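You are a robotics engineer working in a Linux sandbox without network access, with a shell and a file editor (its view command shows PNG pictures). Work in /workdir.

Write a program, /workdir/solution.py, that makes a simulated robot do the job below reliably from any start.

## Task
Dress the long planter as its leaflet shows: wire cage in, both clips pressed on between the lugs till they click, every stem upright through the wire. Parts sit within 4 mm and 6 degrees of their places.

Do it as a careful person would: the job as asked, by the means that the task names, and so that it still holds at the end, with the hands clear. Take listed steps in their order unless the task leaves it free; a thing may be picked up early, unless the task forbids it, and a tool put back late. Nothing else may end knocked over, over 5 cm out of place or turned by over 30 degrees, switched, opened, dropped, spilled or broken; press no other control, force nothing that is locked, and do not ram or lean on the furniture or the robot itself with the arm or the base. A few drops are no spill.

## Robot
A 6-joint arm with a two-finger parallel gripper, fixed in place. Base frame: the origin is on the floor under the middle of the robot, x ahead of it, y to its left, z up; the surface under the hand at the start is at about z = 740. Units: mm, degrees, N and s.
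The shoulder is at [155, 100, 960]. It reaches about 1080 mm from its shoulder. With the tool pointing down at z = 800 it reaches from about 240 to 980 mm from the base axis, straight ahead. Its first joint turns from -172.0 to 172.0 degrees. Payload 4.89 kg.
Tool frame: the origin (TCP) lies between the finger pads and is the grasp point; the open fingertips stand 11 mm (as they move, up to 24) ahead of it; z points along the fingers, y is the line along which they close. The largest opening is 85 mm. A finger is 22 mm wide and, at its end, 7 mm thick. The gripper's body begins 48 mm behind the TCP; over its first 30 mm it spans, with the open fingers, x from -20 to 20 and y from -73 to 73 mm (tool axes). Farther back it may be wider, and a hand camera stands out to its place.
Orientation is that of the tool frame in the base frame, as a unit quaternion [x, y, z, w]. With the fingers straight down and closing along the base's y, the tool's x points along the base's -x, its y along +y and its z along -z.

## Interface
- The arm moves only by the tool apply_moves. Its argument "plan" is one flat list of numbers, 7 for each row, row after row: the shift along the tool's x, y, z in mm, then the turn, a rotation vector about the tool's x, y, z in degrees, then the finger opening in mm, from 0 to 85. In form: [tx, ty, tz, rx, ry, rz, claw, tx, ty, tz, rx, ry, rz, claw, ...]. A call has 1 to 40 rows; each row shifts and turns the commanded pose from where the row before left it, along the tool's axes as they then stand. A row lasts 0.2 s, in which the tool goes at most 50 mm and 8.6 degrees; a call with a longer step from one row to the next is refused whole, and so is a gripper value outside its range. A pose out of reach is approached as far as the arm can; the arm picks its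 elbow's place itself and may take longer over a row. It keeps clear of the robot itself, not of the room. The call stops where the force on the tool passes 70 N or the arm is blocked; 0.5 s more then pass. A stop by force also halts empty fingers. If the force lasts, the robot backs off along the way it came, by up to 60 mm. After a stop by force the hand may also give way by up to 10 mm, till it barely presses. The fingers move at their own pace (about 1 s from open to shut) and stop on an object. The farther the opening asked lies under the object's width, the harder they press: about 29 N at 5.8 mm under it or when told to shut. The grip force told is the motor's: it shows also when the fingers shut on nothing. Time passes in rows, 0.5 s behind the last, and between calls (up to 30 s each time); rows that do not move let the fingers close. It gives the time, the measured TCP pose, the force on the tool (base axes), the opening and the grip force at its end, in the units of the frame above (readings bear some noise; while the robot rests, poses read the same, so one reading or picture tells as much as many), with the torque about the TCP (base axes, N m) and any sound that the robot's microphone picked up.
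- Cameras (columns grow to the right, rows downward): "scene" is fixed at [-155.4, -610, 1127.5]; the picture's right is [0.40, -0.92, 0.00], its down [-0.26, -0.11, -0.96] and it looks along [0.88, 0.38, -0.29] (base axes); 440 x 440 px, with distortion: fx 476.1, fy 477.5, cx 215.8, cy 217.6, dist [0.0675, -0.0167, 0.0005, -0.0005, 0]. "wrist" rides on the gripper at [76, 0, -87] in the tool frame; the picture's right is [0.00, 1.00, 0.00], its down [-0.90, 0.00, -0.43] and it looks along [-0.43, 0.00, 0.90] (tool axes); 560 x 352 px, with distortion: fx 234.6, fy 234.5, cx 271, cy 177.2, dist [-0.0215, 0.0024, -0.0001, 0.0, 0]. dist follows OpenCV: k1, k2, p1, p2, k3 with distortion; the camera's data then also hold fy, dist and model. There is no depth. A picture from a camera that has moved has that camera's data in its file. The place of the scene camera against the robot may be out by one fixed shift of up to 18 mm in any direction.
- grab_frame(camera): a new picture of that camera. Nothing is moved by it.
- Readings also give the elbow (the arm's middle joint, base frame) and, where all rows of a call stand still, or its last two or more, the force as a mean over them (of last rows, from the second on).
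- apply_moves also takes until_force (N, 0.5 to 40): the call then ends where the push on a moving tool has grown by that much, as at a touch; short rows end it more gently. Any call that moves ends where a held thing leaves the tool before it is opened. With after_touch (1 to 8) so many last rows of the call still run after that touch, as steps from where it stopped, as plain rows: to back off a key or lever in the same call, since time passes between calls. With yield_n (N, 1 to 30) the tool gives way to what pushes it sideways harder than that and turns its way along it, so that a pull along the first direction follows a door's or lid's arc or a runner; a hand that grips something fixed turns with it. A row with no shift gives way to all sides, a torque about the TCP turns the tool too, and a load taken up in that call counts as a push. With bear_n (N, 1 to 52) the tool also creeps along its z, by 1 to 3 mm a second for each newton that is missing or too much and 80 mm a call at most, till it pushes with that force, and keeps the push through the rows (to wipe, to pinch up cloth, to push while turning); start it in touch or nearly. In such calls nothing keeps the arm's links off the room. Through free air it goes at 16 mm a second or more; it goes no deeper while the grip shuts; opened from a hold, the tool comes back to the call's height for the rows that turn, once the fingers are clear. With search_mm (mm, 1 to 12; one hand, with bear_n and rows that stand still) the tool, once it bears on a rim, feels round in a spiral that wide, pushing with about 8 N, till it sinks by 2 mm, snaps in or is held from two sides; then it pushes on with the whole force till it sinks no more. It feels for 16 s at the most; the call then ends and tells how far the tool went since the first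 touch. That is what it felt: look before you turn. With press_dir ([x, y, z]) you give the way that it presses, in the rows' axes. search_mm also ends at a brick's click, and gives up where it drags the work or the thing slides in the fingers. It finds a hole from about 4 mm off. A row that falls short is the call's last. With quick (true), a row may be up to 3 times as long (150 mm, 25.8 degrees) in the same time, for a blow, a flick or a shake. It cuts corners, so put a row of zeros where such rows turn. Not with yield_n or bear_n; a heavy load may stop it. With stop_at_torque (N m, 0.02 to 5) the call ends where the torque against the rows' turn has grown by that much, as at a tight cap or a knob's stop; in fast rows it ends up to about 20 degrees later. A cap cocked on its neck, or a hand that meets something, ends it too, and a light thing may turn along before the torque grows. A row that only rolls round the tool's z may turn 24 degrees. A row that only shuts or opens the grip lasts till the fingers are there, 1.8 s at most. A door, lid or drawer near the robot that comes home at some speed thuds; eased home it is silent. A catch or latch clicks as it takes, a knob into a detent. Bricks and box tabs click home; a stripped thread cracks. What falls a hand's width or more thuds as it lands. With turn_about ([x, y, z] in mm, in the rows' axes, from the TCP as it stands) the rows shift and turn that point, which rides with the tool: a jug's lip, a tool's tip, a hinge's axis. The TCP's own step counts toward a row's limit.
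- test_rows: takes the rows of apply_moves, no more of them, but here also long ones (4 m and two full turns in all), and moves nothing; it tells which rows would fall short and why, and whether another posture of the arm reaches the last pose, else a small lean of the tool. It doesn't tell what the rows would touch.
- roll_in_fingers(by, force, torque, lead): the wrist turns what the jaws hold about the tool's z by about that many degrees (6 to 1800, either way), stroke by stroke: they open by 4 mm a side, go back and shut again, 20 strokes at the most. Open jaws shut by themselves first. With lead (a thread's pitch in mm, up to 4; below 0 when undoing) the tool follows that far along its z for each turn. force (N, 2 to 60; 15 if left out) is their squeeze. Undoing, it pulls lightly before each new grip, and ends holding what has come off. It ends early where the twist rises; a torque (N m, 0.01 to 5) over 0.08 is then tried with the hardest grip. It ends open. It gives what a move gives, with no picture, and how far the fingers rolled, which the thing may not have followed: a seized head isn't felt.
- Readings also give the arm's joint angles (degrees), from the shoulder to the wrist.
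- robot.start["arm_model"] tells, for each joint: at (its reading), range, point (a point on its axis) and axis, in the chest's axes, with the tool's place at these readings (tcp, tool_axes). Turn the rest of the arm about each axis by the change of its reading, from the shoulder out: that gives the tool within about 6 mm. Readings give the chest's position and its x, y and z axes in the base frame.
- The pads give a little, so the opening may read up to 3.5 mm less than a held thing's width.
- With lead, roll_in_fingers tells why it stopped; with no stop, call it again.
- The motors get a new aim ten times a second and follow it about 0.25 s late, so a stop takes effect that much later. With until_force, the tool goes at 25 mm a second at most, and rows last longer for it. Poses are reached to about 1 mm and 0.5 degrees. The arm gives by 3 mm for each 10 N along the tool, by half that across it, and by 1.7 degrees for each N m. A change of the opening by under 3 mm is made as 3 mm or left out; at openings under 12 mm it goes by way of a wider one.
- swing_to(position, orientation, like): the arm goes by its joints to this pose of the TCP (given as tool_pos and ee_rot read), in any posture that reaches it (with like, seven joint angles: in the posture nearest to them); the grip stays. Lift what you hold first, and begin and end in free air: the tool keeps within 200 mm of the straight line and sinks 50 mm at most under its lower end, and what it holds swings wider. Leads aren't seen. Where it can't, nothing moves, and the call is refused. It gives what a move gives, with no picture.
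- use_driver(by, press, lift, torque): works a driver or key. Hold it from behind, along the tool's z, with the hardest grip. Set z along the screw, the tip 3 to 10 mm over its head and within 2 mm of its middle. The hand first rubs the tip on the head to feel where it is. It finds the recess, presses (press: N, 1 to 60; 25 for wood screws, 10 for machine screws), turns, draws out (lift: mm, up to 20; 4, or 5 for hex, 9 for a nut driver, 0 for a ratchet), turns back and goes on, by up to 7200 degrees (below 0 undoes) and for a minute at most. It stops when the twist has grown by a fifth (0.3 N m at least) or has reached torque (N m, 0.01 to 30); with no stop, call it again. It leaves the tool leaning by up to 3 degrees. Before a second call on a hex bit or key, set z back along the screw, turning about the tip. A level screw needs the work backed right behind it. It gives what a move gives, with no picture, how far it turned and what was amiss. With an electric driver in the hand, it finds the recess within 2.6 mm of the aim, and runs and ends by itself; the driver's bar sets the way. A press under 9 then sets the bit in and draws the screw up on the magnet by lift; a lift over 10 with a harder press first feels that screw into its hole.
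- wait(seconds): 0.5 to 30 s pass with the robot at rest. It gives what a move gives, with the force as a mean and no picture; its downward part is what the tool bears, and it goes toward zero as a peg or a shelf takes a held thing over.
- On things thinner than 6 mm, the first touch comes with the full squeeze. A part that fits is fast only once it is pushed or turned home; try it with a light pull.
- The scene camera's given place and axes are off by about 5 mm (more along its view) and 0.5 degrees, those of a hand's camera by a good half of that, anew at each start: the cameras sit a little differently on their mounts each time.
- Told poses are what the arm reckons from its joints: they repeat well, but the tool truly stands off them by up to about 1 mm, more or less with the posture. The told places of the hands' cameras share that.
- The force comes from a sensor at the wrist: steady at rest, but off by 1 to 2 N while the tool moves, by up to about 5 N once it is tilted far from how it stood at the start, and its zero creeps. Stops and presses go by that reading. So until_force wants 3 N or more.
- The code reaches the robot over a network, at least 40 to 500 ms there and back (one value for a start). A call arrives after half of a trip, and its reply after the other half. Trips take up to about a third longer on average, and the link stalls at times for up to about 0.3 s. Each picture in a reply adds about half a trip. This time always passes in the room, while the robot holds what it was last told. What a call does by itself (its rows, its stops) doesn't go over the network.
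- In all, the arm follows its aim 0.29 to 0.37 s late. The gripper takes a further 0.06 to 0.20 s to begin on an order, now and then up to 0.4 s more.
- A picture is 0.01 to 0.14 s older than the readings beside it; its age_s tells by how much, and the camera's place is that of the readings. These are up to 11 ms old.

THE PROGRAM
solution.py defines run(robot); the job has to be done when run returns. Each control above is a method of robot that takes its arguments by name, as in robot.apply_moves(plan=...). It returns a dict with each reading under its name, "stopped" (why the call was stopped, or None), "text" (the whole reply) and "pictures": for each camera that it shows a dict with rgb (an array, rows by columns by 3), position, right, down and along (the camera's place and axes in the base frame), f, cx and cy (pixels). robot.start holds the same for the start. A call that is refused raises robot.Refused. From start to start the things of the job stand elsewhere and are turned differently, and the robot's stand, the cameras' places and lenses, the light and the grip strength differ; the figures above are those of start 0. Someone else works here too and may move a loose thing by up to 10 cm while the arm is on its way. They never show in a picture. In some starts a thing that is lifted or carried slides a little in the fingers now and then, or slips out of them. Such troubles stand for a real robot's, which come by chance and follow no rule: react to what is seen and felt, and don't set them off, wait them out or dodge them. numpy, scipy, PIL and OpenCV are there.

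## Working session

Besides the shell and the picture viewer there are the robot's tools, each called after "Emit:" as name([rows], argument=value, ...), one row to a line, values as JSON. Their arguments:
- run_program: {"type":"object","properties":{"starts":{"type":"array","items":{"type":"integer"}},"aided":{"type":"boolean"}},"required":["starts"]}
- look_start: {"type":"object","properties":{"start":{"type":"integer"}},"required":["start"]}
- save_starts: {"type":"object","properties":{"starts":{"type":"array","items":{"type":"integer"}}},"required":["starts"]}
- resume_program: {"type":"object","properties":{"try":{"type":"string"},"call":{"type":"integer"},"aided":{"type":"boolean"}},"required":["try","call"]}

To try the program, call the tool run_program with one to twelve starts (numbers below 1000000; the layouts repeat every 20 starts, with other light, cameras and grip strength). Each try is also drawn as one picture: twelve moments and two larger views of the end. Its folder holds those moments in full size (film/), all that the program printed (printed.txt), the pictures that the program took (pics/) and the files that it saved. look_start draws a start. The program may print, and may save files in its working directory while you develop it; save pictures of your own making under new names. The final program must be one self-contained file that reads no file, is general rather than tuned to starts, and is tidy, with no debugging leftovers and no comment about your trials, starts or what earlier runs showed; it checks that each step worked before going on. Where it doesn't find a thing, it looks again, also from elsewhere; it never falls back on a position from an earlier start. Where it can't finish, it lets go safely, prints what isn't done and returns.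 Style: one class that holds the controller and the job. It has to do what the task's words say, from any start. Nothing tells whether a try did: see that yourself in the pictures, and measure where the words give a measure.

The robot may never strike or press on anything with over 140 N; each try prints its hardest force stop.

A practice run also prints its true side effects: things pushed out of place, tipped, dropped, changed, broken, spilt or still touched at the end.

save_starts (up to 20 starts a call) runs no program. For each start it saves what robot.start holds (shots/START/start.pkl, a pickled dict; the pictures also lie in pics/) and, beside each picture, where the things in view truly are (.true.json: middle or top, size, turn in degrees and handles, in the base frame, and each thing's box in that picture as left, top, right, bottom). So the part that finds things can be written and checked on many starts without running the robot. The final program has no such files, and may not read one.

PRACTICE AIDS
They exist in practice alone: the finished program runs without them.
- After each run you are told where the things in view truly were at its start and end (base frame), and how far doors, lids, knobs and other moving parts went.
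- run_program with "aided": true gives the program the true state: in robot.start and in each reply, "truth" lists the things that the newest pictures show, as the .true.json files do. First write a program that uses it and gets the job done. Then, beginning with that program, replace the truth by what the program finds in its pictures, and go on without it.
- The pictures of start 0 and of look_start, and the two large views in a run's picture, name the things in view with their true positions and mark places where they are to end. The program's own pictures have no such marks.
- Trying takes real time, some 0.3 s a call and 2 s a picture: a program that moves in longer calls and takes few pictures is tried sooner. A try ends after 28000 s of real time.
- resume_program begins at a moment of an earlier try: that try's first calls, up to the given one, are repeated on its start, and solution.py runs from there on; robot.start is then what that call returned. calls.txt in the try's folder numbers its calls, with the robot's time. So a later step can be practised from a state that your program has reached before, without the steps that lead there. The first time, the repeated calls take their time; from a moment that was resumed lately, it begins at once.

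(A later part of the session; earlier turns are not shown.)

Emit:
run_program(starts=[0,1,2,5,6,7,8,13,15,19], aided=true)

```text
start 0: the program ran to its end; ended at 1584 s after 470 calls; force stops 0; side effects: fp dahlia0 on the floor; picture: runs/039_start0/film.png
truly, at the start (base frame, mm): long planter middle [653.0, -328.0, 783.0], turned -149.0 degrees; wire cage middle [509.0, -208.0, 790.0], turned -135.0 degrees; tall pink dahlia middle [722.0, -39.0, 845.0], turned -136.0 degrees; tall orange ranunculus middle [767.0, -86.0, 833.0], turned -136.0 degrees; tall orange ranunculus middle [429.0, -480.0, 833.0], turned -137.0 degrees; tall green sprig middle [814.0, -135.0, 845.0], turned -136.0 degrees; tall green sprig middle [476.0, -530.0, 845.0], turned -137.0 degrees; short white ranunculus middle [785.0, -189.0, 819.0], turned -136.0 degrees; short white ranunculus middle [533.0, -502.0, 819.0], turned -137.0 degrees; short white ranunculus middle [744.0, -148.0, 819.0], turned -136.0 degrees; short white ranunculus middle [493.0, -459.0, 819.0], turned -137.0 degrees; short red rose middle [704.0, -105.0, 813.0], turned -136.0 degrees; short red rose middle [453.0, -417.0, 813.0], turned -137.0 degrees; short red rose middle [663.0, -64.0, 813.0], turned -136.0 degrees; short red rose middle [414.0, -375.0, 813.0], turned -137.0 degrees; rim clip middle [626.0, -17.0, 756.0], turned -42.0 degrees
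truly, at the end (base frame, mm): long planter middle [653.0, -328.0, 783.0], turned -149.0 degrees; wire cage middle [652.0, -329.0, 796.0], turned -149.0 degrees; tall orange ranunculus middle [529.0, -424.0, 749.0], turned -157.0 degrees; tall orange ranunculus middle [429.0, -480.0, 833.0], turned -137.0 degrees; tall green sprig middle [817.0, -144.0, 845.0], turned -139.0 degrees; tall green sprig middle [476.0, -530.0, 845.0], turned -137.0 degrees; short white ranunculus middle [782.0, -191.0, 819.0], turned -128.0 degrees; short white ranunculus middle [533.0, -502.0, 819.0], turned -137.0 degrees; short white ranunculus middle [747.0, -146.0, 819.0], turned -142.0 degrees; short white ranunculus middle [493.0, -459.0, 819.0], turned -137.0 degrees; short red rose middle [712.0, -101.0, 813.0], turned -141.0 degrees; short red rose middle [453.0, -417.0, 813.0], turned -137.0 degrees; short red rose middle [675.0, -54.0, 813.0], turned -142.0 degrees; short red rose middle [414.0, -375.0, 813.0], turned -137.0 degrees; rim clip middle [563.0, -381.0, 830.0], turned -149.0 degrees; rim clip middle [743.0, -274.0, 831.0], turned 31.0 degrees
CAP 470 calls 1583.6 cpu 539 real 2239

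start 1: the program ran to its end; ended at 1470 s after 470 calls; force stops 0; side effects: none; picture: runs/039_start1/film.png
truly, at the start (base frame, mm): long planter middle [635.0, -335.0, 783.0], turned -127.0 degrees; wire cage middle [516.0, -211.0, 790.0], turned -126.0 degrees; tall pink dahlia middle [726.0, -76.0, 845.0], turned -138.0 degrees; tall orange ranunculus middle [769.0, -124.0, 833.0], turned -138.0 degrees; tall orange ranunculus middle [439.0, -499.0, 833.0], turned -140.0 degrees; tall green sprig middle [814.0, -174.0, 845.0], turned -138.0 degrees; tall green sprig middle [482.0, -551.0, 845.0], turned -140.0 degrees; short white ranunculus middle [783.0, -228.0, 819.0], turned -138.0 degrees; short white ranunculus middle [541.0, -527.0, 819.0], turned -140.0 degrees; short white ranunculus middle [744.0, -185.0, 819.0], turned -138.0 degrees; short white ranunculus middle [504.0, -482.0, 819.0], turned -140.0 degrees; short red rose middle [706.0, -141.0, 813.0], turned -138.0 degrees; short red rose middle [467.0, -437.0, 813.0], turned -140.0 degrees; short red rose middle [667.0, -98.0, 813.0], turned -138.0 degrees; short red rose middle [429.0, -393.0, 813.0], turned -140.0 degrees; rim clip middle [646.0, -34.0, 756.0], turned -32.0 degrees
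truly, at the end (base frame, mm): long planter middle [635.0, -335.0, 783.0], turned -127.0 degrees; wire cage middle [636.0, -334.0, 796.0], turned -127.0 degrees; tall pink dahlia middle [630.0, -336.0, 845.0], turned -131.0 degrees; tall orange ranunculus middle [605.0, -367.0, 833.0], turned 4.0 degrees; tall orange ranunculus middle [659.0, -296.0, 833.0], turned -13.0 degrees; tall green sprig middle [579.0, -401.0, 845.0], turned -62.0 degrees; tall green sprig middle [688.0, -260.0, 846.0], turned -133.0 degrees; short white ranunculus middle [783.0, -228.0, 819.0], turned -138.0 degrees; short white ranunculus middle [550.0, -647.0, 747.0], turned -44.0 degrees; short white ranunculus middle [746.0, -184.0, 819.0], turned -138.0 degrees; short white ranunculus middle [504.0, -484.0, 819.0], turned -141.0 degrees; short red rose middle [706.0, -141.0, 813.0], turned -138.0 degrees; short red rose middle [467.0, -439.0, 813.0], turned -141.0 degrees; short red rose middle [666.0, -99.0, 813.0], turned -138.0 degrees; short red rose middle [430.0, -394.0, 813.0], turned -141.0 degrees; rim clip middle [572.0, -419.0, 831.0], turned -127.0 degrees
CAP 470 calls 1469.6 cpu 370 real 1926

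start 2: the program ran to its end; ended at 1449 s after 470 calls; force stops 0; side effects: fp sprig0 on the floor; picture: runs/039_start2/film.png
truly, at the start (base frame, mm): long planter middle [652.0, -310.0, 783.0], turned -135.0 degrees; wire cage middle [522.0, -217.0, 790.0], turned -145.0 degrees; tall pink dahlia middle [781.0, -99.0, 845.0], turned -136.0 degrees; tall orange ranunculus middle [826.0, -144.0, 833.0], turned -136.0 degrees; tall orange ranunculus middle [503.0, -539.0, 833.0], turned -122.0 degrees; tall green sprig middle [874.0, -193.0, 845.0], turned -136.0 degrees; tall green sprig middle [560.0, -576.0, 845.0], turned -122.0 degrees; short white ranunculus middle [845.0, -248.0, 819.0], turned -136.0 degrees; short white ranunculus middle [608.0, -534.0, 819.0], turned -122.0 degrees; short white ranunculus middle [804.0, -207.0, 819.0], turned -135.0 degrees; short white ranunculus middle [559.0, -503.0, 819.0], turned -122.0 degrees; short red rose middle [763.0, -165.0, 813.0], turned -136.0 degrees; short red rose middle [510.0, -472.0, 813.0], turned -122.0 degrees; short red rose middle [723.0, -124.0, 813.0], turned -135.0 degrees; short red rose middle [461.0, -441.0, 813.0], turned -122.0 degrees; rim clip middle [638.0, -18.0, 756.0], turned -43.0 degrees
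truly, at the end (base frame, mm): long planter middle [652.0, -310.0, 783.0], turned -135.0 degrees; wire cage middle [653.0, -309.0, 796.0], turned -135.0 degrees; tall pink dahlia middle [648.0, -305.0, 845.0], turned -130.0 degrees; tall orange ranunculus middle [617.0, -338.0, 833.0], turned -44.0 degrees; tall orange ranunculus middle [680.0, -272.0, 833.0], turned 168.0 degrees; tall green sprig middle [836.0, -300.0, 11.0], turned 38.0 degrees; tall green sprig middle [593.0, -448.0, 749.0], turned -105.0 degrees; short white ranunculus middle [845.0, -248.0, 819.0], turned -136.0 degrees; short white ranunculus middle [607.0, -530.0, 819.0], turned -106.0 degrees; short white ranunculus middle [804.0, -207.0, 819.0], turned -135.0 degrees; short white ranunculus middle [559.0, -503.0, 819.0], turned -122.0 degrees; short red rose middle [763.0, -165.0, 813.0], turned -135.0 degrees; short red rose middle [510.0, -472.0, 813.0], turned -122.0 degrees; short red rose middle [723.0, -124.0, 813.0], turned -135.0 degrees; short red rose middle [461.0, -441.0, 813.0], turned -122.0 degrees; rim clip middle [578.0, -384.0, 831.0], turned -135.0 degrees
CAP 470 calls 1449.0 cpu 447 real 2078

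start 5: the program ran to its end; ended at 1500 s after 470 calls; force stops 0; side effects: none; picture: runs/039_start5/film.png
truly, at the start (base frame, mm): long planter middle [614.0, -308.0, 783.0], turned -137.0 degrees; wire cage middle [518.0, -206.0, 790.0], turned -135.0 degrees; tall pink dahlia middle [724.0, -76.0, 845.0], turned -134.0 degrees; tall orange ranunculus middle [770.0, -121.0, 833.0], turned -134.0 degrees; tall orange ranunculus middle [435.0, -486.0, 833.0], turned -143.0 degrees; tall green sprig middle [819.0, -169.0, 845.0], turned -134.0 degrees; tall green sprig middle [476.0, -541.0, 845.0], turned -143.0 degrees; short white ranunculus middle [792.0, -224.0, 819.0], turned -134.0 degrees; short white ranunculus middle [536.0, -519.0, 819.0], turned -143.0 degrees; short white ranunculus middle [750.0, -184.0, 819.0], turned -134.0 degrees; short white ranunculus middle [501.0, -473.0, 819.0], turned -143.0 degrees; short red rose middle [708.0, -143.0, 813.0], turned -134.0 degrees; short red rose middle [466.0, -426.0, 813.0], turned -143.0 degrees; short red rose middle [666.0, -103.0, 813.0], turned -134.0 degrees; short red rose middle [431.0, -380.0, 813.0], turned -143.0 degrees; rim clip middle [646.0, -18.0, 756.0], turned -38.0 degrees
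truly, at the end (base frame, mm): long planter middle [614.0, -308.0, 783.0], turned -137.0 degrees; wire cage middle [614.0, -307.0, 796.0], turned -137.0 degrees; tall pink dahlia middle [608.0, -304.0, 845.0], turned 163.0 degrees; tall orange ranunculus middle [840.0, -88.0, 748.0], turned 115.0 degrees; tall orange ranunculus middle [435.0, -486.0, 833.0], turned -143.0 degrees; tall green sprig middle [823.0, -165.0, 845.0], turned -134.0 degrees; tall green sprig middle [476.0, -541.0, 845.0], turned -143.0 degrees; short white ranunculus middle [792.0, -224.0, 819.0], turned -134.0 degrees; short white ranunculus middle [536.0, -519.0, 819.0], turned -143.0 degrees; short white ranunculus middle [749.0, -182.0, 819.0], turned -132.0 degrees; short white ranunculus middle [501.0, -473.0, 819.0], turned -143.0 degrees; short red rose middle [709.0, -143.0, 813.0], turned -134.0 degrees; short red rose middle [466.0, -426.0, 813.0], turned -143.0 degrees; short red rose middle [431.0, -380.0, 813.0], turned -143.0 degrees; rim clip middle [537.0, -380.0, 831.0], turned -137.0 degrees; rim clip middle [691.0, -237.0, 831.0], turned 43.0 degrees
o (45, 126) room 15 CAP 470 calls 1499.6 cpu 530 real 2272

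start 6: the program ran to its end; ended at 1595 s after 470 calls; force stops 0; side effects: fp white1 is still touched; picture: runs/039_start6/film.png
truly, at the start (base frame, mm): long planter middle [651.0, -316.0, 783.0], turned -128.0 degrees; wire cage middle [511.0, -190.0, 790.0], turned -133.0 degrees; tall pink dahlia middle [739.0, -49.0, 845.0], turned -135.0 degrees; tall orange ranunculus middle [785.0, -94.0, 833.0], turned -135.0 degrees; tall orange ranunculus middle [452.0, -493.0, 833.0], turned -145.0 degrees; tall green sprig middle [833.0, -142.0, 845.0], turned -135.0 degrees; tall green sprig middle [490.0, -549.0, 845.0], turned -146.0 degrees; short white ranunculus middle [805.0, -197.0, 819.0], turned -135.0 degrees; short white ranunculus middle [551.0, -530.0, 819.0], turned -145.0 degrees; short white ranunculus middle [764.0, -156.0, 819.0], turned -135.0 degrees; short white ranunculus middle [518.0, -482.0, 819.0], turned -145.0 degrees; short red rose middle [722.0, -115.0, 813.0], turned -135.0 degrees; short red rose middle [485.0, -434.0, 813.0], turned -145.0 degrees; short red rose middle [681.0, -75.0, 813.0], turned -135.0 degrees; short red rose middle [452.0, -386.0, 813.0], turned -145.0 degrees; rim clip middle [655.0, -29.0, 756.0], turned -42.0 degrees
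truly, at the end (base frame, mm): long planter middle [651.0, -316.0, 783.0], turned -128.0 degrees; wire cage middle [651.0, -315.0, 796.0], turned -128.0 degrees; tall pink dahlia middle [626.0, -313.0, 830.0], turned 110.0 degrees; tall orange ranunculus middle [619.0, -355.0, 833.0], turned -4.0 degrees; tall orange ranunculus middle [674.0, -276.0, 833.0], turned -52.0 degrees; tall green sprig middle [594.0, -392.0, 845.0], turned 54.0 degrees; tall green sprig middle [699.0, -242.0, 845.0], turned 166.0 degrees; short white ranunculus middle [671.0, -360.0, 819.0], turned -16.0 degrees; short white ranunculus middle [697.0, -319.0, 923.0], turned -143.0 degrees; short white ranunculus middle [603.0, -305.0, 819.0], turned 1.0 degrees; short white ranunculus middle [518.0, -483.0, 819.0], turned -145.0 degrees; short red rose middle [722.0, -115.0, 813.0], turned -135.0 degrees; short red rose middle [485.0, -435.0, 813.0], turned -146.0 degrees; short red rose middle [681.0, -75.0, 813.0], turned -135.0 degrees; short red rose middle [452.0, -387.0, 813.0], turned -145.0 degrees; rim clip middle [586.0, -399.0, 831.0], turned -129.0 degrees
w (55, 110) room 8 slid -2.7 gauge 1.8 [ 0.8 -1.2] [0.42 0.9 0.58] room 10 150/4 CAP 470 calls 1594.5 cpu 330 real 1956

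start 7: the program ran to its end; ended at 1541 s after 470 calls; force stops 0; side effects: fp dahlia0 on the floor; picture: runs/039_start7/film.png
truly, at the start (base frame, mm): long planter middle [650.0, -312.0, 783.0], turned -135.0 degrees; wire cage middle [522.0, -207.0, 790.0], turned -134.0 degrees; tall pink dahlia middle [744.0, -56.0, 845.0], turned -139.0 degrees; tall orange ranunculus middle [786.0, -104.0, 833.0], turned -139.0 degrees; tall orange ranunculus middle [476.0, -496.0, 833.0], turned -141.0 degrees; tall green sprig middle [830.0, -156.0, 845.0], turned -139.0 degrees; tall green sprig middle [518.0, -549.0, 845.0], turned -141.0 degrees; short white ranunculus middle [797.0, -209.0, 819.0], turned -139.0 degrees; short white ranunculus middle [577.0, -526.0, 819.0], turned -141.0 degrees; short white ranunculus middle [760.0, -165.0, 819.0], turned -139.0 degrees; short white ranunculus middle [541.0, -480.0, 819.0], turned -141.0 degrees; short red rose middle [722.0, -121.0, 813.0], turned -139.0 degrees; short red rose middle [505.0, -435.0, 813.0], turned -141.0 degrees; short red rose middle [684.0, -77.0, 813.0], turned -139.0 degrees; short red rose middle [468.0, -390.0, 813.0], turned -141.0 degrees; rim clip middle [640.0, 0.0, 756.0], turned -52.0 degrees
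truly, at the end (base frame, mm): long planter middle [650.0, -312.0, 783.0], turned -135.0 degrees; wire cage middle [651.0, -312.0, 796.0], turned -135.0 degrees; tall orange ranunculus middle [679.0, -277.0, 833.0], turned -38.0 degrees; tall orange ranunculus middle [615.0, -340.0, 833.0], turned -12.0 degrees; tall green sprig middle [514.0, -171.0, 746.0], turned 124.0 degrees; tall green sprig middle [518.0, -549.0, 845.0], turned -141.0 degrees; short white ranunculus middle [795.0, -206.0, 819.0], turned -150.0 degrees; short white ranunculus middle [577.0, -526.0, 819.0], turned -141.0 degrees; short white ranunculus middle [762.0, -163.0, 819.0], turned -139.0 degrees; short white ranunculus middle [541.0, -480.0, 819.0], turned -141.0 degrees; short red rose middle [722.0, -121.0, 813.0], turned -139.0 degrees; short red rose middle [505.0, -435.0, 813.0], turned -141.0 degrees; short red rose middle [684.0, -77.0, 813.0], turned -139.0 degrees; short red rose middle [468.0, -390.0, 813.0], turned -141.0 degrees; rim clip middle [575.0, -386.0, 831.0], turned -136.0 degrees; rim clip middle [725.0, -239.0, 831.0], turned 45.0 degrees
s (45, 124) room 2 CAP 470 calls 1540.2 cpu 462 real 2258

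start 8: the program ran to its end; ended at 1644 s after 470 calls; force stops 0; side effects: fp dahlia0 on the floor; picture: runs/039_start8/film.png
truly, at the start (base frame, mm): long planter middle [628.0, -322.0, 783.0], turned -125.0 degrees; wire cage middle [527.0, -202.0, 790.0], turned -133.0 degrees; tall pink dahlia middle [738.0, -46.0, 845.0], turned -142.0 degrees; tall orange ranunculus middle [778.0, -96.0, 833.0], turned -142.0 degrees; tall orange ranunculus middle [419.0, -496.0, 833.0], turned -138.0 degrees; tall green sprig middle [820.0, -150.0, 845.0], turned -142.0 degrees; tall green sprig middle [465.0, -547.0, 845.0], turned -138.0 degrees; short white ranunculus middle [785.0, -201.0, 819.0], turned -142.0 degrees; short white ranunculus middle [523.0, -520.0, 819.0], turned -138.0 degrees; short white ranunculus middle [749.0, -155.0, 819.0], turned -142.0 degrees; short white ranunculus middle [483.0, -477.0, 819.0], turned -138.0 degrees; short red rose middle [713.0, -110.0, 813.0], turned -142.0 degrees; short red rose middle [444.0, -434.0, 813.0], turned -138.0 degrees; short red rose middle [677.0, -64.0, 813.0], turned -142.0 degrees; short red rose middle [405.0, -391.0, 813.0], turned -138.0 degrees; rim clip middle [650.0, -23.0, 756.0], turned -42.0 degrees
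truly, at the end (base frame, mm): long planter middle [628.0, -322.0, 783.0], turned -125.0 degrees; wire cage middle [628.0, -322.0, 796.0], turned -125.0 degrees; tall orange ranunculus middle [603.0, -354.0, 833.0], turned -72.0 degrees; tall orange ranunculus middle [648.0, -283.0, 833.0], turned -134.0 degrees; tall green sprig middle [573.0, -393.0, 846.0], turned -104.0 degrees; tall green sprig middle [676.0, -246.0, 846.0], turned -86.0 degrees; short white ranunculus middle [785.0, -201.0, 819.0], turned -142.0 degrees; short white ranunculus middle [569.0, -137.0, 750.0], turned -47.0 degrees; short white ranunculus middle [749.0, -155.0, 819.0], turned -142.0 degrees; short white ranunculus middle [483.0, -477.0, 819.0], turned -138.0 degrees; short red rose middle [713.0, -110.0, 813.0], turned -142.0 degrees; short red rose middle [444.0, -434.0, 813.0], turned -138.0 degrees; short red rose middle [677.0, -64.0, 813.0], turned -141.0 degrees; short red rose middle [405.0, -391.0, 813.0], turned -138.0 degrees; rim clip middle [568.0, -408.0, 831.0], turned -125.0 degrees; rim clip middle [688.0, -236.0, 831.0], turned 55.0 degrees
w (45, 103) room 7 CAP 470 calls 1643.3 cpu 423 real 2108

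start 13: the program ran to its end; ended at 1523 s after 470 calls; force stops 0; side effects: none; picture: runs/039_start13/film.png
truly, at the start (base frame, mm): long planter middle [612.0, -322.0, 783.0], turned -134.0 degrees; wire cage middle [505.0, -199.0, 790.0], turned -138.0 degrees; tall pink dahlia middle [752.0, -101.0, 845.0], turned -140.0 degrees; tall orange ranunculus middle [793.0, -150.0, 833.0], turned -140.0 degrees; tall orange ranunculus middle [411.0, -470.0, 833.0], turned -136.0 degrees; tall green sprig middle [836.0, -202.0, 845.0], turned -140.0 degrees; tall green sprig middle [458.0, -518.0, 845.0], turned -136.0 degrees; short white ranunculus middle [803.0, -255.0, 819.0], turned -140.0 degrees; short white ranunculus middle [515.0, -489.0, 819.0], turned -136.0 degrees; short white ranunculus middle [766.0, -210.0, 819.0], turned -140.0 degrees; short white ranunculus middle [475.0, -448.0, 819.0], turned -136.0 degrees; short red rose middle [729.0, -165.0, 813.0], turned -140.0 degrees; short red rose middle [434.0, -406.0, 813.0], turned -136.0 degrees; short red rose middle [691.0, -121.0, 813.0], turned -140.0 degrees; short red rose middle [393.0, -364.0, 813.0], turned -136.0 degrees; rim clip middle [659.0, -44.0, 756.0], turned -40.0 degrees
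truly, at the end (base frame, mm): long planter middle [612.0, -322.0, 783.0], turned -134.0 degrees; wire cage middle [613.0, -322.0, 796.0], turned -134.0 degrees; tall pink dahlia middle [611.0, -317.0, 845.0], turned -136.0 degrees; tall orange ranunculus middle [578.0, -351.0, 833.0], turned 5.0 degrees; tall orange ranunculus middle [638.0, -290.0, 833.0], turned 151.0 degrees; tall green sprig middle [667.0, -313.0, 852.0], turned 51.0 degrees; tall green sprig middle [681.0, -424.0, 792.0], turned -117.0 degrees; short white ranunculus middle [803.0, -255.0, 819.0], turned -140.0 degrees; short white ranunculus middle [515.0, -489.0, 819.0], turned -136.0 degrees; short white ranunculus middle [766.0, -210.0, 819.0], turned -140.0 degrees; short white ranunculus middle [475.0, -448.0, 819.0], turned -136.0 degrees; short red rose middle [729.0, -165.0, 813.0], turned -140.0 degrees; short red rose middle [434.0, -406.0, 813.0], turned -136.0 degrees; short red rose middle [691.0, -121.0, 813.0], turned -140.0 degrees; short red rose middle [393.0, -365.0, 813.0], turned -136.0 degrees; rim clip middle [539.0, -397.0, 831.0], turned -134.0 degrees
CAP 470 calls 1522.9 cpu 455 real 2144

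start 15: the program ran to its end; ended at 1496 s after 470 calls; force stops 0; side effects: fp dahlia0 is still touched; picture: runs/039_start15/film.png
truly, at the start (base frame, mm): long planter middle [624.0, -302.0, 783.0], turned -130.0 degrees; wire cage middle [518.0, -194.0, 790.0], turned -138.0 degrees; tall pink dahlia middle [734.0, -69.0, 845.0], turned -129.0 degrees; tall orange ranunculus middle [784.0, -109.0, 833.0], turned -129.0 degrees; tall orange ranunculus middle [429.0, -489.0, 833.0], turned -130.0 degrees; tall green sprig middle [837.0, -152.0, 845.0], turned -129.0 degrees; tall green sprig middle [481.0, -533.0, 845.0], turned -130.0 degrees; short white ranunculus middle [814.0, -210.0, 819.0], turned -129.0 degrees; short white ranunculus middle [535.0, -499.0, 819.0], turned -130.0 degrees; short white ranunculus middle [769.0, -173.0, 819.0], turned -129.0 degrees; short white ranunculus middle [490.0, -461.0, 819.0], turned -130.0 degrees; short red rose middle [724.0, -136.0, 813.0], turned -129.0 degrees; short red rose middle [446.0, -424.0, 813.0], turned -130.0 degrees; short red rose middle [679.0, -100.0, 813.0], turned -129.0 degrees; short red rose middle [401.0, -387.0, 813.0], turned -130.0 degrees; rim clip middle [655.0, -17.0, 756.0], turned -52.0 degrees
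truly, at the end (base frame, mm): long planter middle [625.0, -302.0, 783.0], turned -130.0 degrees; wire cage middle [625.0, -301.0, 796.0], turned -130.0 degrees; tall pink dahlia middle [549.0, -208.0, 851.0], turned -49.0 degrees; tall orange ranunculus middle [602.0, -334.0, 833.0], turned -150.0 degrees; tall orange ranunculus middle [655.0, -261.0, 833.0], turned -146.0 degrees; tall green sprig middle [488.0, -174.0, 751.0], turned -25.0 degrees; tall green sprig middle [481.0, -533.0, 845.0], turned -130.0 degrees; short white ranunculus middle [814.0, -210.0, 819.0], turned -129.0 degrees; short white ranunculus middle [535.0, -499.0, 819.0], turned -130.0 degrees; short white ranunculus middle [772.0, -171.0, 819.0], turned -129.0 degrees; short white ranunculus middle [488.0, -460.0, 819.0], turned -134.0 degrees; short red rose middle [724.0, -136.0, 813.0], turned -129.0 degrees; short red rose middle [444.0, -422.0, 813.0], turned -130.0 degrees; short red rose middle [679.0, -100.0, 813.0], turned -129.0 degrees; short red rose middle [401.0, -387.0, 813.0], turned -130.0 degrees; rim clip middle [558.0, -383.0, 831.0], turned -130.0 degrees
s (55, 128) room 18 CAP 470 calls 1496.0 cpu 349 real 1981

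start 19: the program ran to its end; ended at 1419 s after 470 calls; force stops 0; side effects: none; picture: runs/039_start19/film.png
truly, at the start (base frame, mm): long planter middle [618.0, -306.0, 783.0], turned -131.0 degrees; wire cage middle [500.0, -194.0, 790.0], turned -135.0 degrees; tall pink dahlia middle [760.0, -104.0, 845.0], turned -136.0 degrees; tall orange ranunculus middle [804.0, -150.0, 833.0], turned -136.0 degrees; tall orange ranunculus middle [401.0, -467.0, 833.0], turned -132.0 degrees; tall green sprig middle [852.0, -200.0, 845.0], turned -136.0 degrees; tall green sprig middle [452.0, -512.0, 845.0], turned -132.0 degrees; short white ranunculus middle [822.0, -254.0, 819.0], turned -136.0 degrees; short white ranunculus middle [506.0, -479.0, 819.0], turned -131.0 degrees; short white ranunculus middle [782.0, -212.0, 819.0], turned -136.0 degrees; short white ranunculus middle [463.0, -441.0, 819.0], turned -131.0 degrees; short red rose middle [742.0, -170.0, 813.0], turned -136.0 degrees; short red rose middle [419.0, -402.0, 813.0], turned -131.0 degrees; short red rose middle [701.0, -128.0, 813.0], turned -136.0 degrees; short red rose middle [375.0, -363.0, 813.0], turned -132.0 degrees; rim clip middle [685.0, -56.0, 756.0], turned -61.0 degrees
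truly, at the end (base frame, mm): long planter middle [618.0, -306.0, 783.0], turned -131.0 degrees; wire cage middle [618.0, -306.0, 796.0], turned -132.0 degrees; tall pink dahlia middle [613.0, -302.0, 845.0], turned -77.0 degrees; tall orange ranunculus middle [584.0, -337.0, 833.0], turned 2.0 degrees; tall orange ranunculus middle [643.0, -269.0, 833.0], turned 171.0 degrees; tall green sprig middle [553.0, -367.0, 845.0], turned 23.0 degrees; tall green sprig middle [674.0, -242.0, 845.0], turned -94.0 degrees; short white ranunculus middle [822.0, -254.0, 819.0], turned -136.0 degrees; short white ranunculus middle [634.0, -352.0, 819.0], turned 110.0 degrees; short white ranunculus middle [782.0, -213.0, 819.0], turned -136.0 degrees; short white ranunculus middle [670.0, -474.0, 749.0], turned 10.0 degrees; short red rose middle [741.0, -170.0, 813.0], turned -136.0 degrees; short red rose middle [413.0, -403.0, 813.0], turned -129.0 degrees; short red rose middle [701.0, -129.0, 813.0], turned -136.0 degrees; short red rose middle [369.0, -371.0, 813.0], turned -129.0 degrees; rim clip middle [549.0, -385.0, 831.0], turned -131.0 degrees
. 750.] t82 line 0.08 [791. 147. 773.] t49 line 0.07 [669. 104. 822.] t45 line 0.06 [602. 154. 857.] t5 line 0.06 [755. 129. 886.] t37 line 0.06 [736. 157. 868.] t30 line 0.05 [686. 101. 851.] t18 CAP 470 calls 1419.2 cpu 315 real 1865
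```

```bash
cd /workdir; ls runs | tail -30; wc -l src/*.py; cat build.sh; cat dev/drop.py
```

```text
037_start11
037_start3
037_start4
037_start43
037_start49
037_start50
037_start56
037_start57
037_start58
037_start9
038_start0
038_start1
038_start13
038_start15
038_start19
038_start2
038_start5
038_start6
038_start7
038_start8
039_start0
039_start1
039_start13
039_start15
039_start19
039_start2
039_start5
039_start6
039_start7
039_start8
  243 src/10_head.py
  205 src/20_arm.py
  116 src/30_camera.py
  110 src/40_parts.py
  225 src/50_stems.py
  109 src/55_stray.py
  116 src/60_plan.py
  240 src/70_fit.py
  248 src/80_plant.py
   68 src/90_run.py
 1680 total
cd /workdir
if [ "$1" = final ]; then cat src/*.py | grep -v '# debug$' > solution.py; else cat src/*.py dev/wrap.py > solution.py; fi
[ "$1" = drop ] && cat dev/drop.py >> solution.py
python3 -m py_compile solution.py

MOST_SEARCHES = 99
class PlanterDresser(PlanterDresser):
    calm = 0
    def attempt(self, goals, pace, **options):
        if not hasattr(self, 'rng'): self.rng = np.random.default_rng(int(self.robot.start['pictures']['wrist']['rgb'].sum()))
        names = sys._getframe(2).f_code.co_name, sys._getframe(3).f_code.co_name
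        p = {('ferry', 'set_stem'): 0.55, ('lower_stem', 'set_stem'): 0.15 * (pace > 2)}.get(names, 0) if self.held and options.get('until_force', 4) == 4 else 0
        if p and self.calm is not self.astray and self.rng.random() < p:
            self.calm = self.astray
            robot, job = self.robot, self
            class Proxy:
                def apply_moves(s, plan, **o):
                    rows = np.reshape(plan, (-1, 7)); n = len(rows); k = min(int(job.rng.uniform(1, n)), n - 1)
                    rows = rows[:k + 3].copy(); rows[k:, 6] = 13
                    job.absorb(robot.apply_moves(plan=rows.ravel().tolist()))
                    print('\nDROP %s %s at %d/%d' % (job.astray.kind, names[0], k, n), carry(inv(BENCH), (job.tool @ job.held.hold)[:3, 3]).round(), end=' ')
                    return dict(robot.wait(seconds=1.0), stopped='forced drop held')
            self.robot = Proxy()
            try: super().attempt(goals, pace, **options)
            finally: self.robot = robot
            self.opening, self.gap = 0, 0
            return 'forced drop held'
        return super().attempt(goals, pace, **options)
    def next_stem(self, kind, cell):
        lost, self.astray = self.astray, None
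        if lost and lost.kind == kind:
            if len(lost.missed) < 4 and self.recover(lost): return lost
            print('GIVE UP'); return None
        if self.waiting(kind): return super().next_stem(kind, cell)
```

```bash
cd /workdir; cat src/80_plant.py src/90_run.py
```

```text
    # ------------------------------------------------------------------ planting

    def survey_stems(self):
        """Finds the stems that wait at either end of the planter. While some lack, it looks again from elsewhere."""
        self.stems = [stem for stem in self.stems if stem.cell]
        for swing, end in itertools.product((0, 20, -20), (1, -1)):
            middle = carry(BENCH, (np.mean(BENCH_X) + 15, np.mean(BENCH_Y) + 220 * end, 860))
            views = [self.look(middle, BENCH_HEADING + end * (roll + swing), slant, 290)
                     for roll, slant in ((10, 40), (50, 45), (90, 50))]
            for stem in sorted(self.stems_in(views, middle), key=lambda stem: -stem.score):
                midway = pose(UP * 80)
                apart = all(distance(stem.pose @ midway, other.pose @ midway) > 25 for other in self.stems)
                # A faint stem may be made up of the shafts of others, so it has to show without those.
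                if apart and (stem.score > 0.3 or self.fit_standing(stem, views, 2).doubt < 4):
                    self.stems.append(stem)
            if all(sum(stem.kind == kind for stem in self.stems) >= len(cells) for kind, cells in LEAFLET):
                break
        print("stems", "".join(stem.kind[0] for stem in self.stems))  # debug

    def note_stands(self):
        """Takes the stands to lie round the feet of the stems that wait at either end."""
        for end in (1, -1):
            feet = [stem.pose[:2, 3] for stem in self.stems
                    if not stem.cell and end * (inv(self.planter) @ stem.pose)[0, 3] > 0]
            if feet:
                centre, size, yaw = cv2.minAreaRect(np.float32(feet))
                half = np.array(size) / 2 + STAND_MARGIN
                self.stands.append((*centre, BENCH_Z + STAND_TOP, np.radians(yaw), *half, 0))

    def waiting(self, kind):
        return [stem for stem in self.stems if stem.kind == kind and not stem.cell]

    def withdraw(self, stem):
        """Counts a stem as lost till it stands in a cell."""
        self.stems = [other for other in self.stems if other is not stem]
        self.astray = stem

    def recover(self, stem):
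        """Looks for a lost stem where it was last known to be, then all over the bench. Tells whether it is found."""
        self.searches += 1
        if self.searches > MOST_SEARCHES:
            return False
        near, last, stem.cell = self.tool[:3, 3], stem.pose, None
        if last is not None and (tilt(last) > 9 or self.over_planter(last[:3, 3])):
            stem.pose = self.find_stray(stem.kind, near, [last @ pose(UP * 70)])
        elif last is None or np.hypot(*(last[:3, 3] - near)[:2]) > 90 or not self.measure_stem(stem):
            stem.pose = self.find_stray(stem.kind, near, [])
        self.astray = None if stem.pose is None else stem
        return stem.pose is not None

    def choose_for(self, stems, cell):
        return self.choose(stems, GRASPS[stems[0].kind], self.drawn_out, lambda stem: self.let_in(stem.kind, cell))

    def next_stem(self, kind, cell):
        """A stem of this kind, freshly measured, or None. One that has just got lost comes first."""
        lost, self.astray = self.astray, None
        if lost and lost.kind == kind and len(lost.missed) < 4 and self.recover(lost):
            return lost
        for surveyed in (False, True):
            if surveyed:
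                self.take_stock()
            if self.waiting(kind):
                stem = self.choose_for(self.waiting(kind), cell)[0]
                if self.measure_stem(stem):
                    return stem
        lost = SimpleNamespace(kind=kind, pose=None, cell=None, missed=[])
        return lost if self.recover(lost) else None

    def fetch(self, stem, cell):
        """Takes a stem for a cell. A fallen one that cannot be held that way is taken to be laid down in the open."""
        _, grasp, rooms = self.choose_for([stem], cell)
        cramped = rooms[0] < 2 and tilt(stem.pose) > 9
        if cramped:
            _, grasp, _ = self.choose([stem], GRASPS[stem.kind] + RESCUE_GRASPS, self.drawn_out)
        self.take_stem(stem, grasp, self.drawn_out(stem))
        if cramped:
            raise RuntimeError("the fallen stem has to be laid down first")

    def take_stem(self, stem, grasp, stages):
        """Takes a stem by its shaft and leads it through the stages. Gives the side from which the hand holds it."""
        stem.missed.append(grasp)
        way = self.way_for(stages, self.hold_for(*grasp), stem)
        print(stem.kind[0], grasp, "room %.0f" % way.room, end=" ")  # debug
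        self.reaches += 1
        self.opening = PARTED
        self.travel(way.leaving[-1])
        if self.feel(way.leaving[-2:1:-1], 20, 6):
            raise RuntimeError("something is in the way of the stem")
        if not self.feel(way.leaving[1::-1], 4, 6) or distance(self.tool, way.leaving[0]) < GRIP_DEPTH - 1:
            hold = inv(self.tool) @ standing(stem.pose[:3, 3], stem.pose[:3, 2], way.side)
            hold[1, 3] = 0.0
            self.grip(0)
            if abs(self.gap - STEM_WIDTH) < 2:
                stem.missed.pop()
                self.withdraw(stem)
                self.held = SimpleNamespace(hold=hold, points=stem_points(stem.kind), home=self.spare @ LAID_DOWN,
                                            planned=self.hold_for(*grasp), grip=carry(hold, UP * grasp[1]) * (1, 0, 1))
                self.move(*way.carrying[1:], pace=8 if stem.cell else 15)
                return way.side
        print("gap", self.gap)  # debug
        self.grip(PARTED)
        self.move(*way.leaving[1:], pace=15)
        raise RuntimeError("the fingers missed the stem")

    def foot_rating(self, view, feet, grip):
        """How much the picture looks like the dark end of a shaft that runs from the grip to each of these feet."""
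        axes = unit(grip - feet)
        points = feet[..., None, :] + axes[..., None, :] * np.arange(4, 30, 3)[:, None]
        reach = self.project(view, points)[1] * (STEM_RADIUS + 1) + 1
        left, on, right = self.across(view, "red", 1.5, points, axes[..., None, :], reach)
        pixels = self.project(view, feet)[0]
        way = unit(self.project(view, feet + axes)[0] - pixels)
        beyond, within = self.sample(view, "red", 1.0, np.stack([pixels - way, pixels + way]))
        return np.mean((left + right) / 2 - on, -1) + beyond - within

    def on_free_spot(self):
        """The held stem's pose on the free spot. It leans along the bench, not towards its edge."""
        points, blocks = self.bulk(), self.obstacles()
        rolls = sorted((75, -75, 45, -45), key=lambda roll: abs(roll - self.roll_of(self.tool)))
        for roll, depth in itertools.product(rolls, (35, 15, -5, -25)):
            facing = BENCH_HEADING + roll
            foot = self.spare[:3, 3] + BENCH[:3, 0] * depth - heading(facing) * 50
            stem = standing(foot, leaning(facing, GAUGE_LEAN), facing + 180)
            tool = self.bring(stem)
            aloft = carry(tool, points)[:, 2] > BENCH_Z + 20
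            if self.in_reach(tool) and self.clearance(tool, points[aloft], blocks) > 18:
                return stem
        raise RuntimeError("there is no room for the hand at the free spot")

    def gauge_stem(self):
        """Finds the held stem's foot: how low it is by a touch on the free spot, and where from a picture."""
        spot = self.on_free_spot()
        self.ferry(self.bring(spot @ pose(UP * (MOST_SLIDE + 8))))
        if not any(self.feel([self.bring(spot @ pose(UP * rise))], pace, 3) for rise, pace in ((4, 1.2), (-25, 0.6))):
            raise RuntimeError("the stem is not in the fingers")
        touched = self.tool @ self.held.hold
        print("slid %.1f" % ((BENCH_Z - touched[2, 3]) / touched[2, 2]), end=" ")  # debug
        self.held.hold = self.held.hold @ pose(UP * (BENCH_Z - touched[2, 3]) / touched[2, 2])
        self.move(shifted(self.tool, UP * 10), pace=5)
        self.sight_foot(self.snap())

    def sight_foot(self, view):
        """Finds how the held stem has swung in the fingers, unless its foot lies beyond the picture's edge."""
        stem, grip = self.tool @ self.held.hold, carry(self.tool, self.held.grip)
        level = flat(*stem[:3, 3], bearing(stem[:3, 0]))
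        if self.in_sight(view, self.project(view, carry(level, (6, 0, 0)))[0]) < 1:
            print("foot unseen", end=" ")  # debug
            return
        offsets = np.dstack([*np.mgrid[-40:40.1:0.25, -6:6.1:0.25], np.zeros((321, 49))])
        ratings = self.foot_rating(view, carry(level, offsets), grip)
        if ratings.max() < 0.3:
            raise RuntimeError("the stem's foot is not to be seen")
        offset = offsets[np.unravel_index(ratings.argmax(), ratings.shape)] + (FOOT_BLUR, 0, 0)
        print("gauge %.1f" % ratings.max(), offset[:2], end=" ")  # debug
        # Where the stem has not slid, the picture and the measure before the grasp are equally good.
        if abs(offset[0]) < 3:
            offset[0] /= 2
        foot = carry(level, offset)
        self.held.hold = inv(self.tool) @ standing(foot, grip - foot, bearing(level[:3, 0]))

    def lower_stem(self, stem, cell, stages, side):
        """Leads the held stem down its stages without touching the wire, and lets go just over the floor.

        If something is in the way, it goes back up instead. Tells whether the stem is in.
        """
        carrying, leaving = self.ways(stages, self.held.hold, side)[0], self.ways(stages, self.held.planned, side)[1]
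        if any(tool is None for tool in carrying + leaving):
            raise RuntimeError("the cell is out of reach")
        if not self.feel(carrying[:0:-1] + [shifted(carrying[0], UP * 4)], 3, 4):
            self.feel([shifted(carrying[0], UP * 0.3)], 0.6, 3)
        print((inv(self.cage) @ self.tool @ self.held.hold)[:3, 3] - (inv(self.cage) @ self.at_rest(cell))[:3, 3], end=" ")  # debug
        if self.height_over(self.cage) > 6:
            way_up = self.ways(self.let_in(stem.kind, cell), self.held.hold, side)[0]
            self.move(*[tool for tool in way_up if tool is not None and tool[2, 3] > self.tool[2, 3] + 3], pace=8)
            return False
        self.grip(PARTED)
        stem.pose, stem.cell, self.astray = self.at_rest(cell, 3.5), cell, None
        self.stems.append(stem)
        # If the stem has slid, the fingers first go down its shaft, so as not to drag its head along.
        self.move(*leaving[int(self.tool[2, 3] < leaving[0][2, 3] + 2):], pace=15)
        return True

    def set_stem(self, stem, cell):
        """Brings the held stem into its cell. It is gauged first if it had fallen, or if it did not go in."""
        doubtful = tilt(stem.pose) > 9
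        for tries in range(4):
            if doubtful:
                self.gauge_stem()
            way = self.way_for(self.let_in(stem.kind, cell), self.held.planned)
            self.ferry(self.lifted(self.bring(way.carrying[-1] @ self.held.planned), 15))
            there = self.cage_in_place([self.snap()])
            print("room %.0f" % way.room, "%d/%d" % self.passing_lean(stem.kind, cell), end=" ")  # debug
            if not there and not tries:
                self.locate_planter()
            elif self.lower_stem(stem, cell, self.let_in(stem.kind, cell), way.side):
                return
            else:
                doubtful = True
        raise RuntimeError("the stem does not go through the wire")

    def reset_stem(self, stem):
        """Sets a planted stem anew, if the hand has room: within its cell, or by way of the open from another."""
        cell = stem.cell
        in_cell = np.allclose(self.cell_of(stem), cell)
        up = self.eased(stem) if in_cell else self.drawn_out(stem)
        down = self.settling(cell) if in_cell else self.let_in(stem.kind, cell)
        _, grasp, rooms = self.choose([stem], GRASPS[stem.kind], lambda _: up, lambda _: down)
        print("reset", in_cell, "%.0f" % min(rooms), end=" ")  # debug
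        if min(rooms) < -2:
            return False
        side = self.take_stem(stem, grasp, up)
        if not (in_cell and self.lower_stem(stem, cell, down, side)):
            self.set_stem(stem, cell)
        return True

    def stands_well(self, stem, share):
        """Whether a planted stem is seen upright in its cell, within this share of what is allowed."""
        def well():
            foot = (inv(self.cage) @ stem.pose)[:2, 3]
            return np.linalg.norm(foot - stem.cell) < share * MOST_OFF and tilt(stem.pose) < share * MOST_TILT

        views = self.measure_stem(stem, well)
        if not views:
            self.withdraw(stem)
            raise RuntimeError("the stem is not in its cell")
        self.cage_in_place(views)
        print("=>", stem.kind[0], len(views), (inv(self.cage) @ stem.pose)[:2, 3] - stem.cell, "%.1f" % tilt(stem.pose), "%d" % bearing((inv(self.cage) @ stem.pose)[:3, 2]), well())  # debug
        return well()

    def plant(self, kind, cell, share):
        """Sees to it that a stem stands in the cell, and sets it anew till it stands well. Tells whether it does."""
        stem = next((stem for stem in self.stems if stem.cell == cell), None)
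        if stem is None:
            stem = self.next_stem(kind, cell)
            if stem is None:
                return False
            if self.threaded(stem) and tilt(stem.pose) < 15 and np.allclose(self.cell_of(stem), cell):
                stem.cell, self.astray = cell, None
                self.stems.append(stem)
            else:
                self.fetch(stem, cell)
                self.set_stem(stem, cell)
        for resets in range(3):
            if self.stands_well(stem, share):
                return True
            if resets == 2 or not self.reset_stem(stem):
                return False

    # ------------------------------------------------------------------ the job

    def put_down(self):
        """Frees the hand: a part goes back to where it was taken, and a stem is laid on the free spot."""
        if self.held and self.gap > 2:
            home = self.held.home
            self.ferry(shifted(self.tool, UP * CARRY_LIFT), self.bring(shifted(home, UP * 110)))
            any(self.feel([self.bring(shifted(home, UP * rise))], pace, 4) for rise, pace in ((15, 5), (-5, 1.5)))
            if self.astray:
                self.astray.pose = home
        elif self.held:
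            self.dropped = self.tool @ self.held.hold
            if self.astray and self.over_planter(self.dropped[:3, 3]):
                self.astray.pose = self.dropped @ pose(-UP * self.height_over(self.cage))
        if self.opening == 0:
            self.let_go()

    def persist(self, name, step, *arguments):
        """Tries a step till it has worked, a few times at most. Tells whether it has."""
        for _ in range(6):
            try:
                return step(*arguments) is not False
            except (RuntimeError, self.robot.Refused) as trouble:
                print(f"{name}: {trouble}")
            try:
                self.put_down()
            except (RuntimeError, self.robot.Refused):
                self.grip(self.gap + 15)
        return False

    def places(self):
        """The kinds and cells in the leaflet's order, from the end nearer to the easel, while there is most room."""
        side = np.sign(heading(BENCH_HEADING) @ self.planter[:3, 0]) or 1.0
        return [(kind, (side * x + 0.0, y)) for kind, cells in LEAFLET for x, y in cells]

    def take_stock(self):
        self.survey_stems()
        self.note_stands()

    def dress(self):
        """Goes through the leaflet, then over the stems again till none had to be touched. Gives what is not done."""
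        steps = [("finding the cage", self.learn_camera), ("setting the cage in", self.set_cage),
                 ("finding the stems", self.take_stock),
                 ("the first clip", lambda: self.set_clip(1)), ("the second clip", lambda: self.set_clip(-1)),
                 ("finding the planter", self.locate_planter)]
        for index, (name, step) in enumerate(steps):
            if not self.persist(name, step):
                return [name for name, _ in steps[index:]] + ["all stems"]
        places = {f"the {kind} stem at {cell[0]:g}, {cell[1]:g}": (kind, cell) for kind, cell in self.places()}
        done = dict.fromkeys(places, False)
        for share in (0.85, 0.97, 0.97):
            reaches = self.reaches
            for name, place in places.items():
                if self.reply["time_s"] < PATIENCE:
                    done[name] = self.persist(name, self.plant, *place, share)
            if self.reaches == reaches:
                break
        return [name for name in places if not done[name]]

    def run(self):
        undone = self.dress()
        self.persist("clearing the hand", lambda: self.move(self.lifted(self.raised(self.tool), 50)))
        print(f"Not done: {'; '.join(undone)}." if undone else "The planter is dressed.")


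def run(robot):
    PlanterDresser(robot).run()
```

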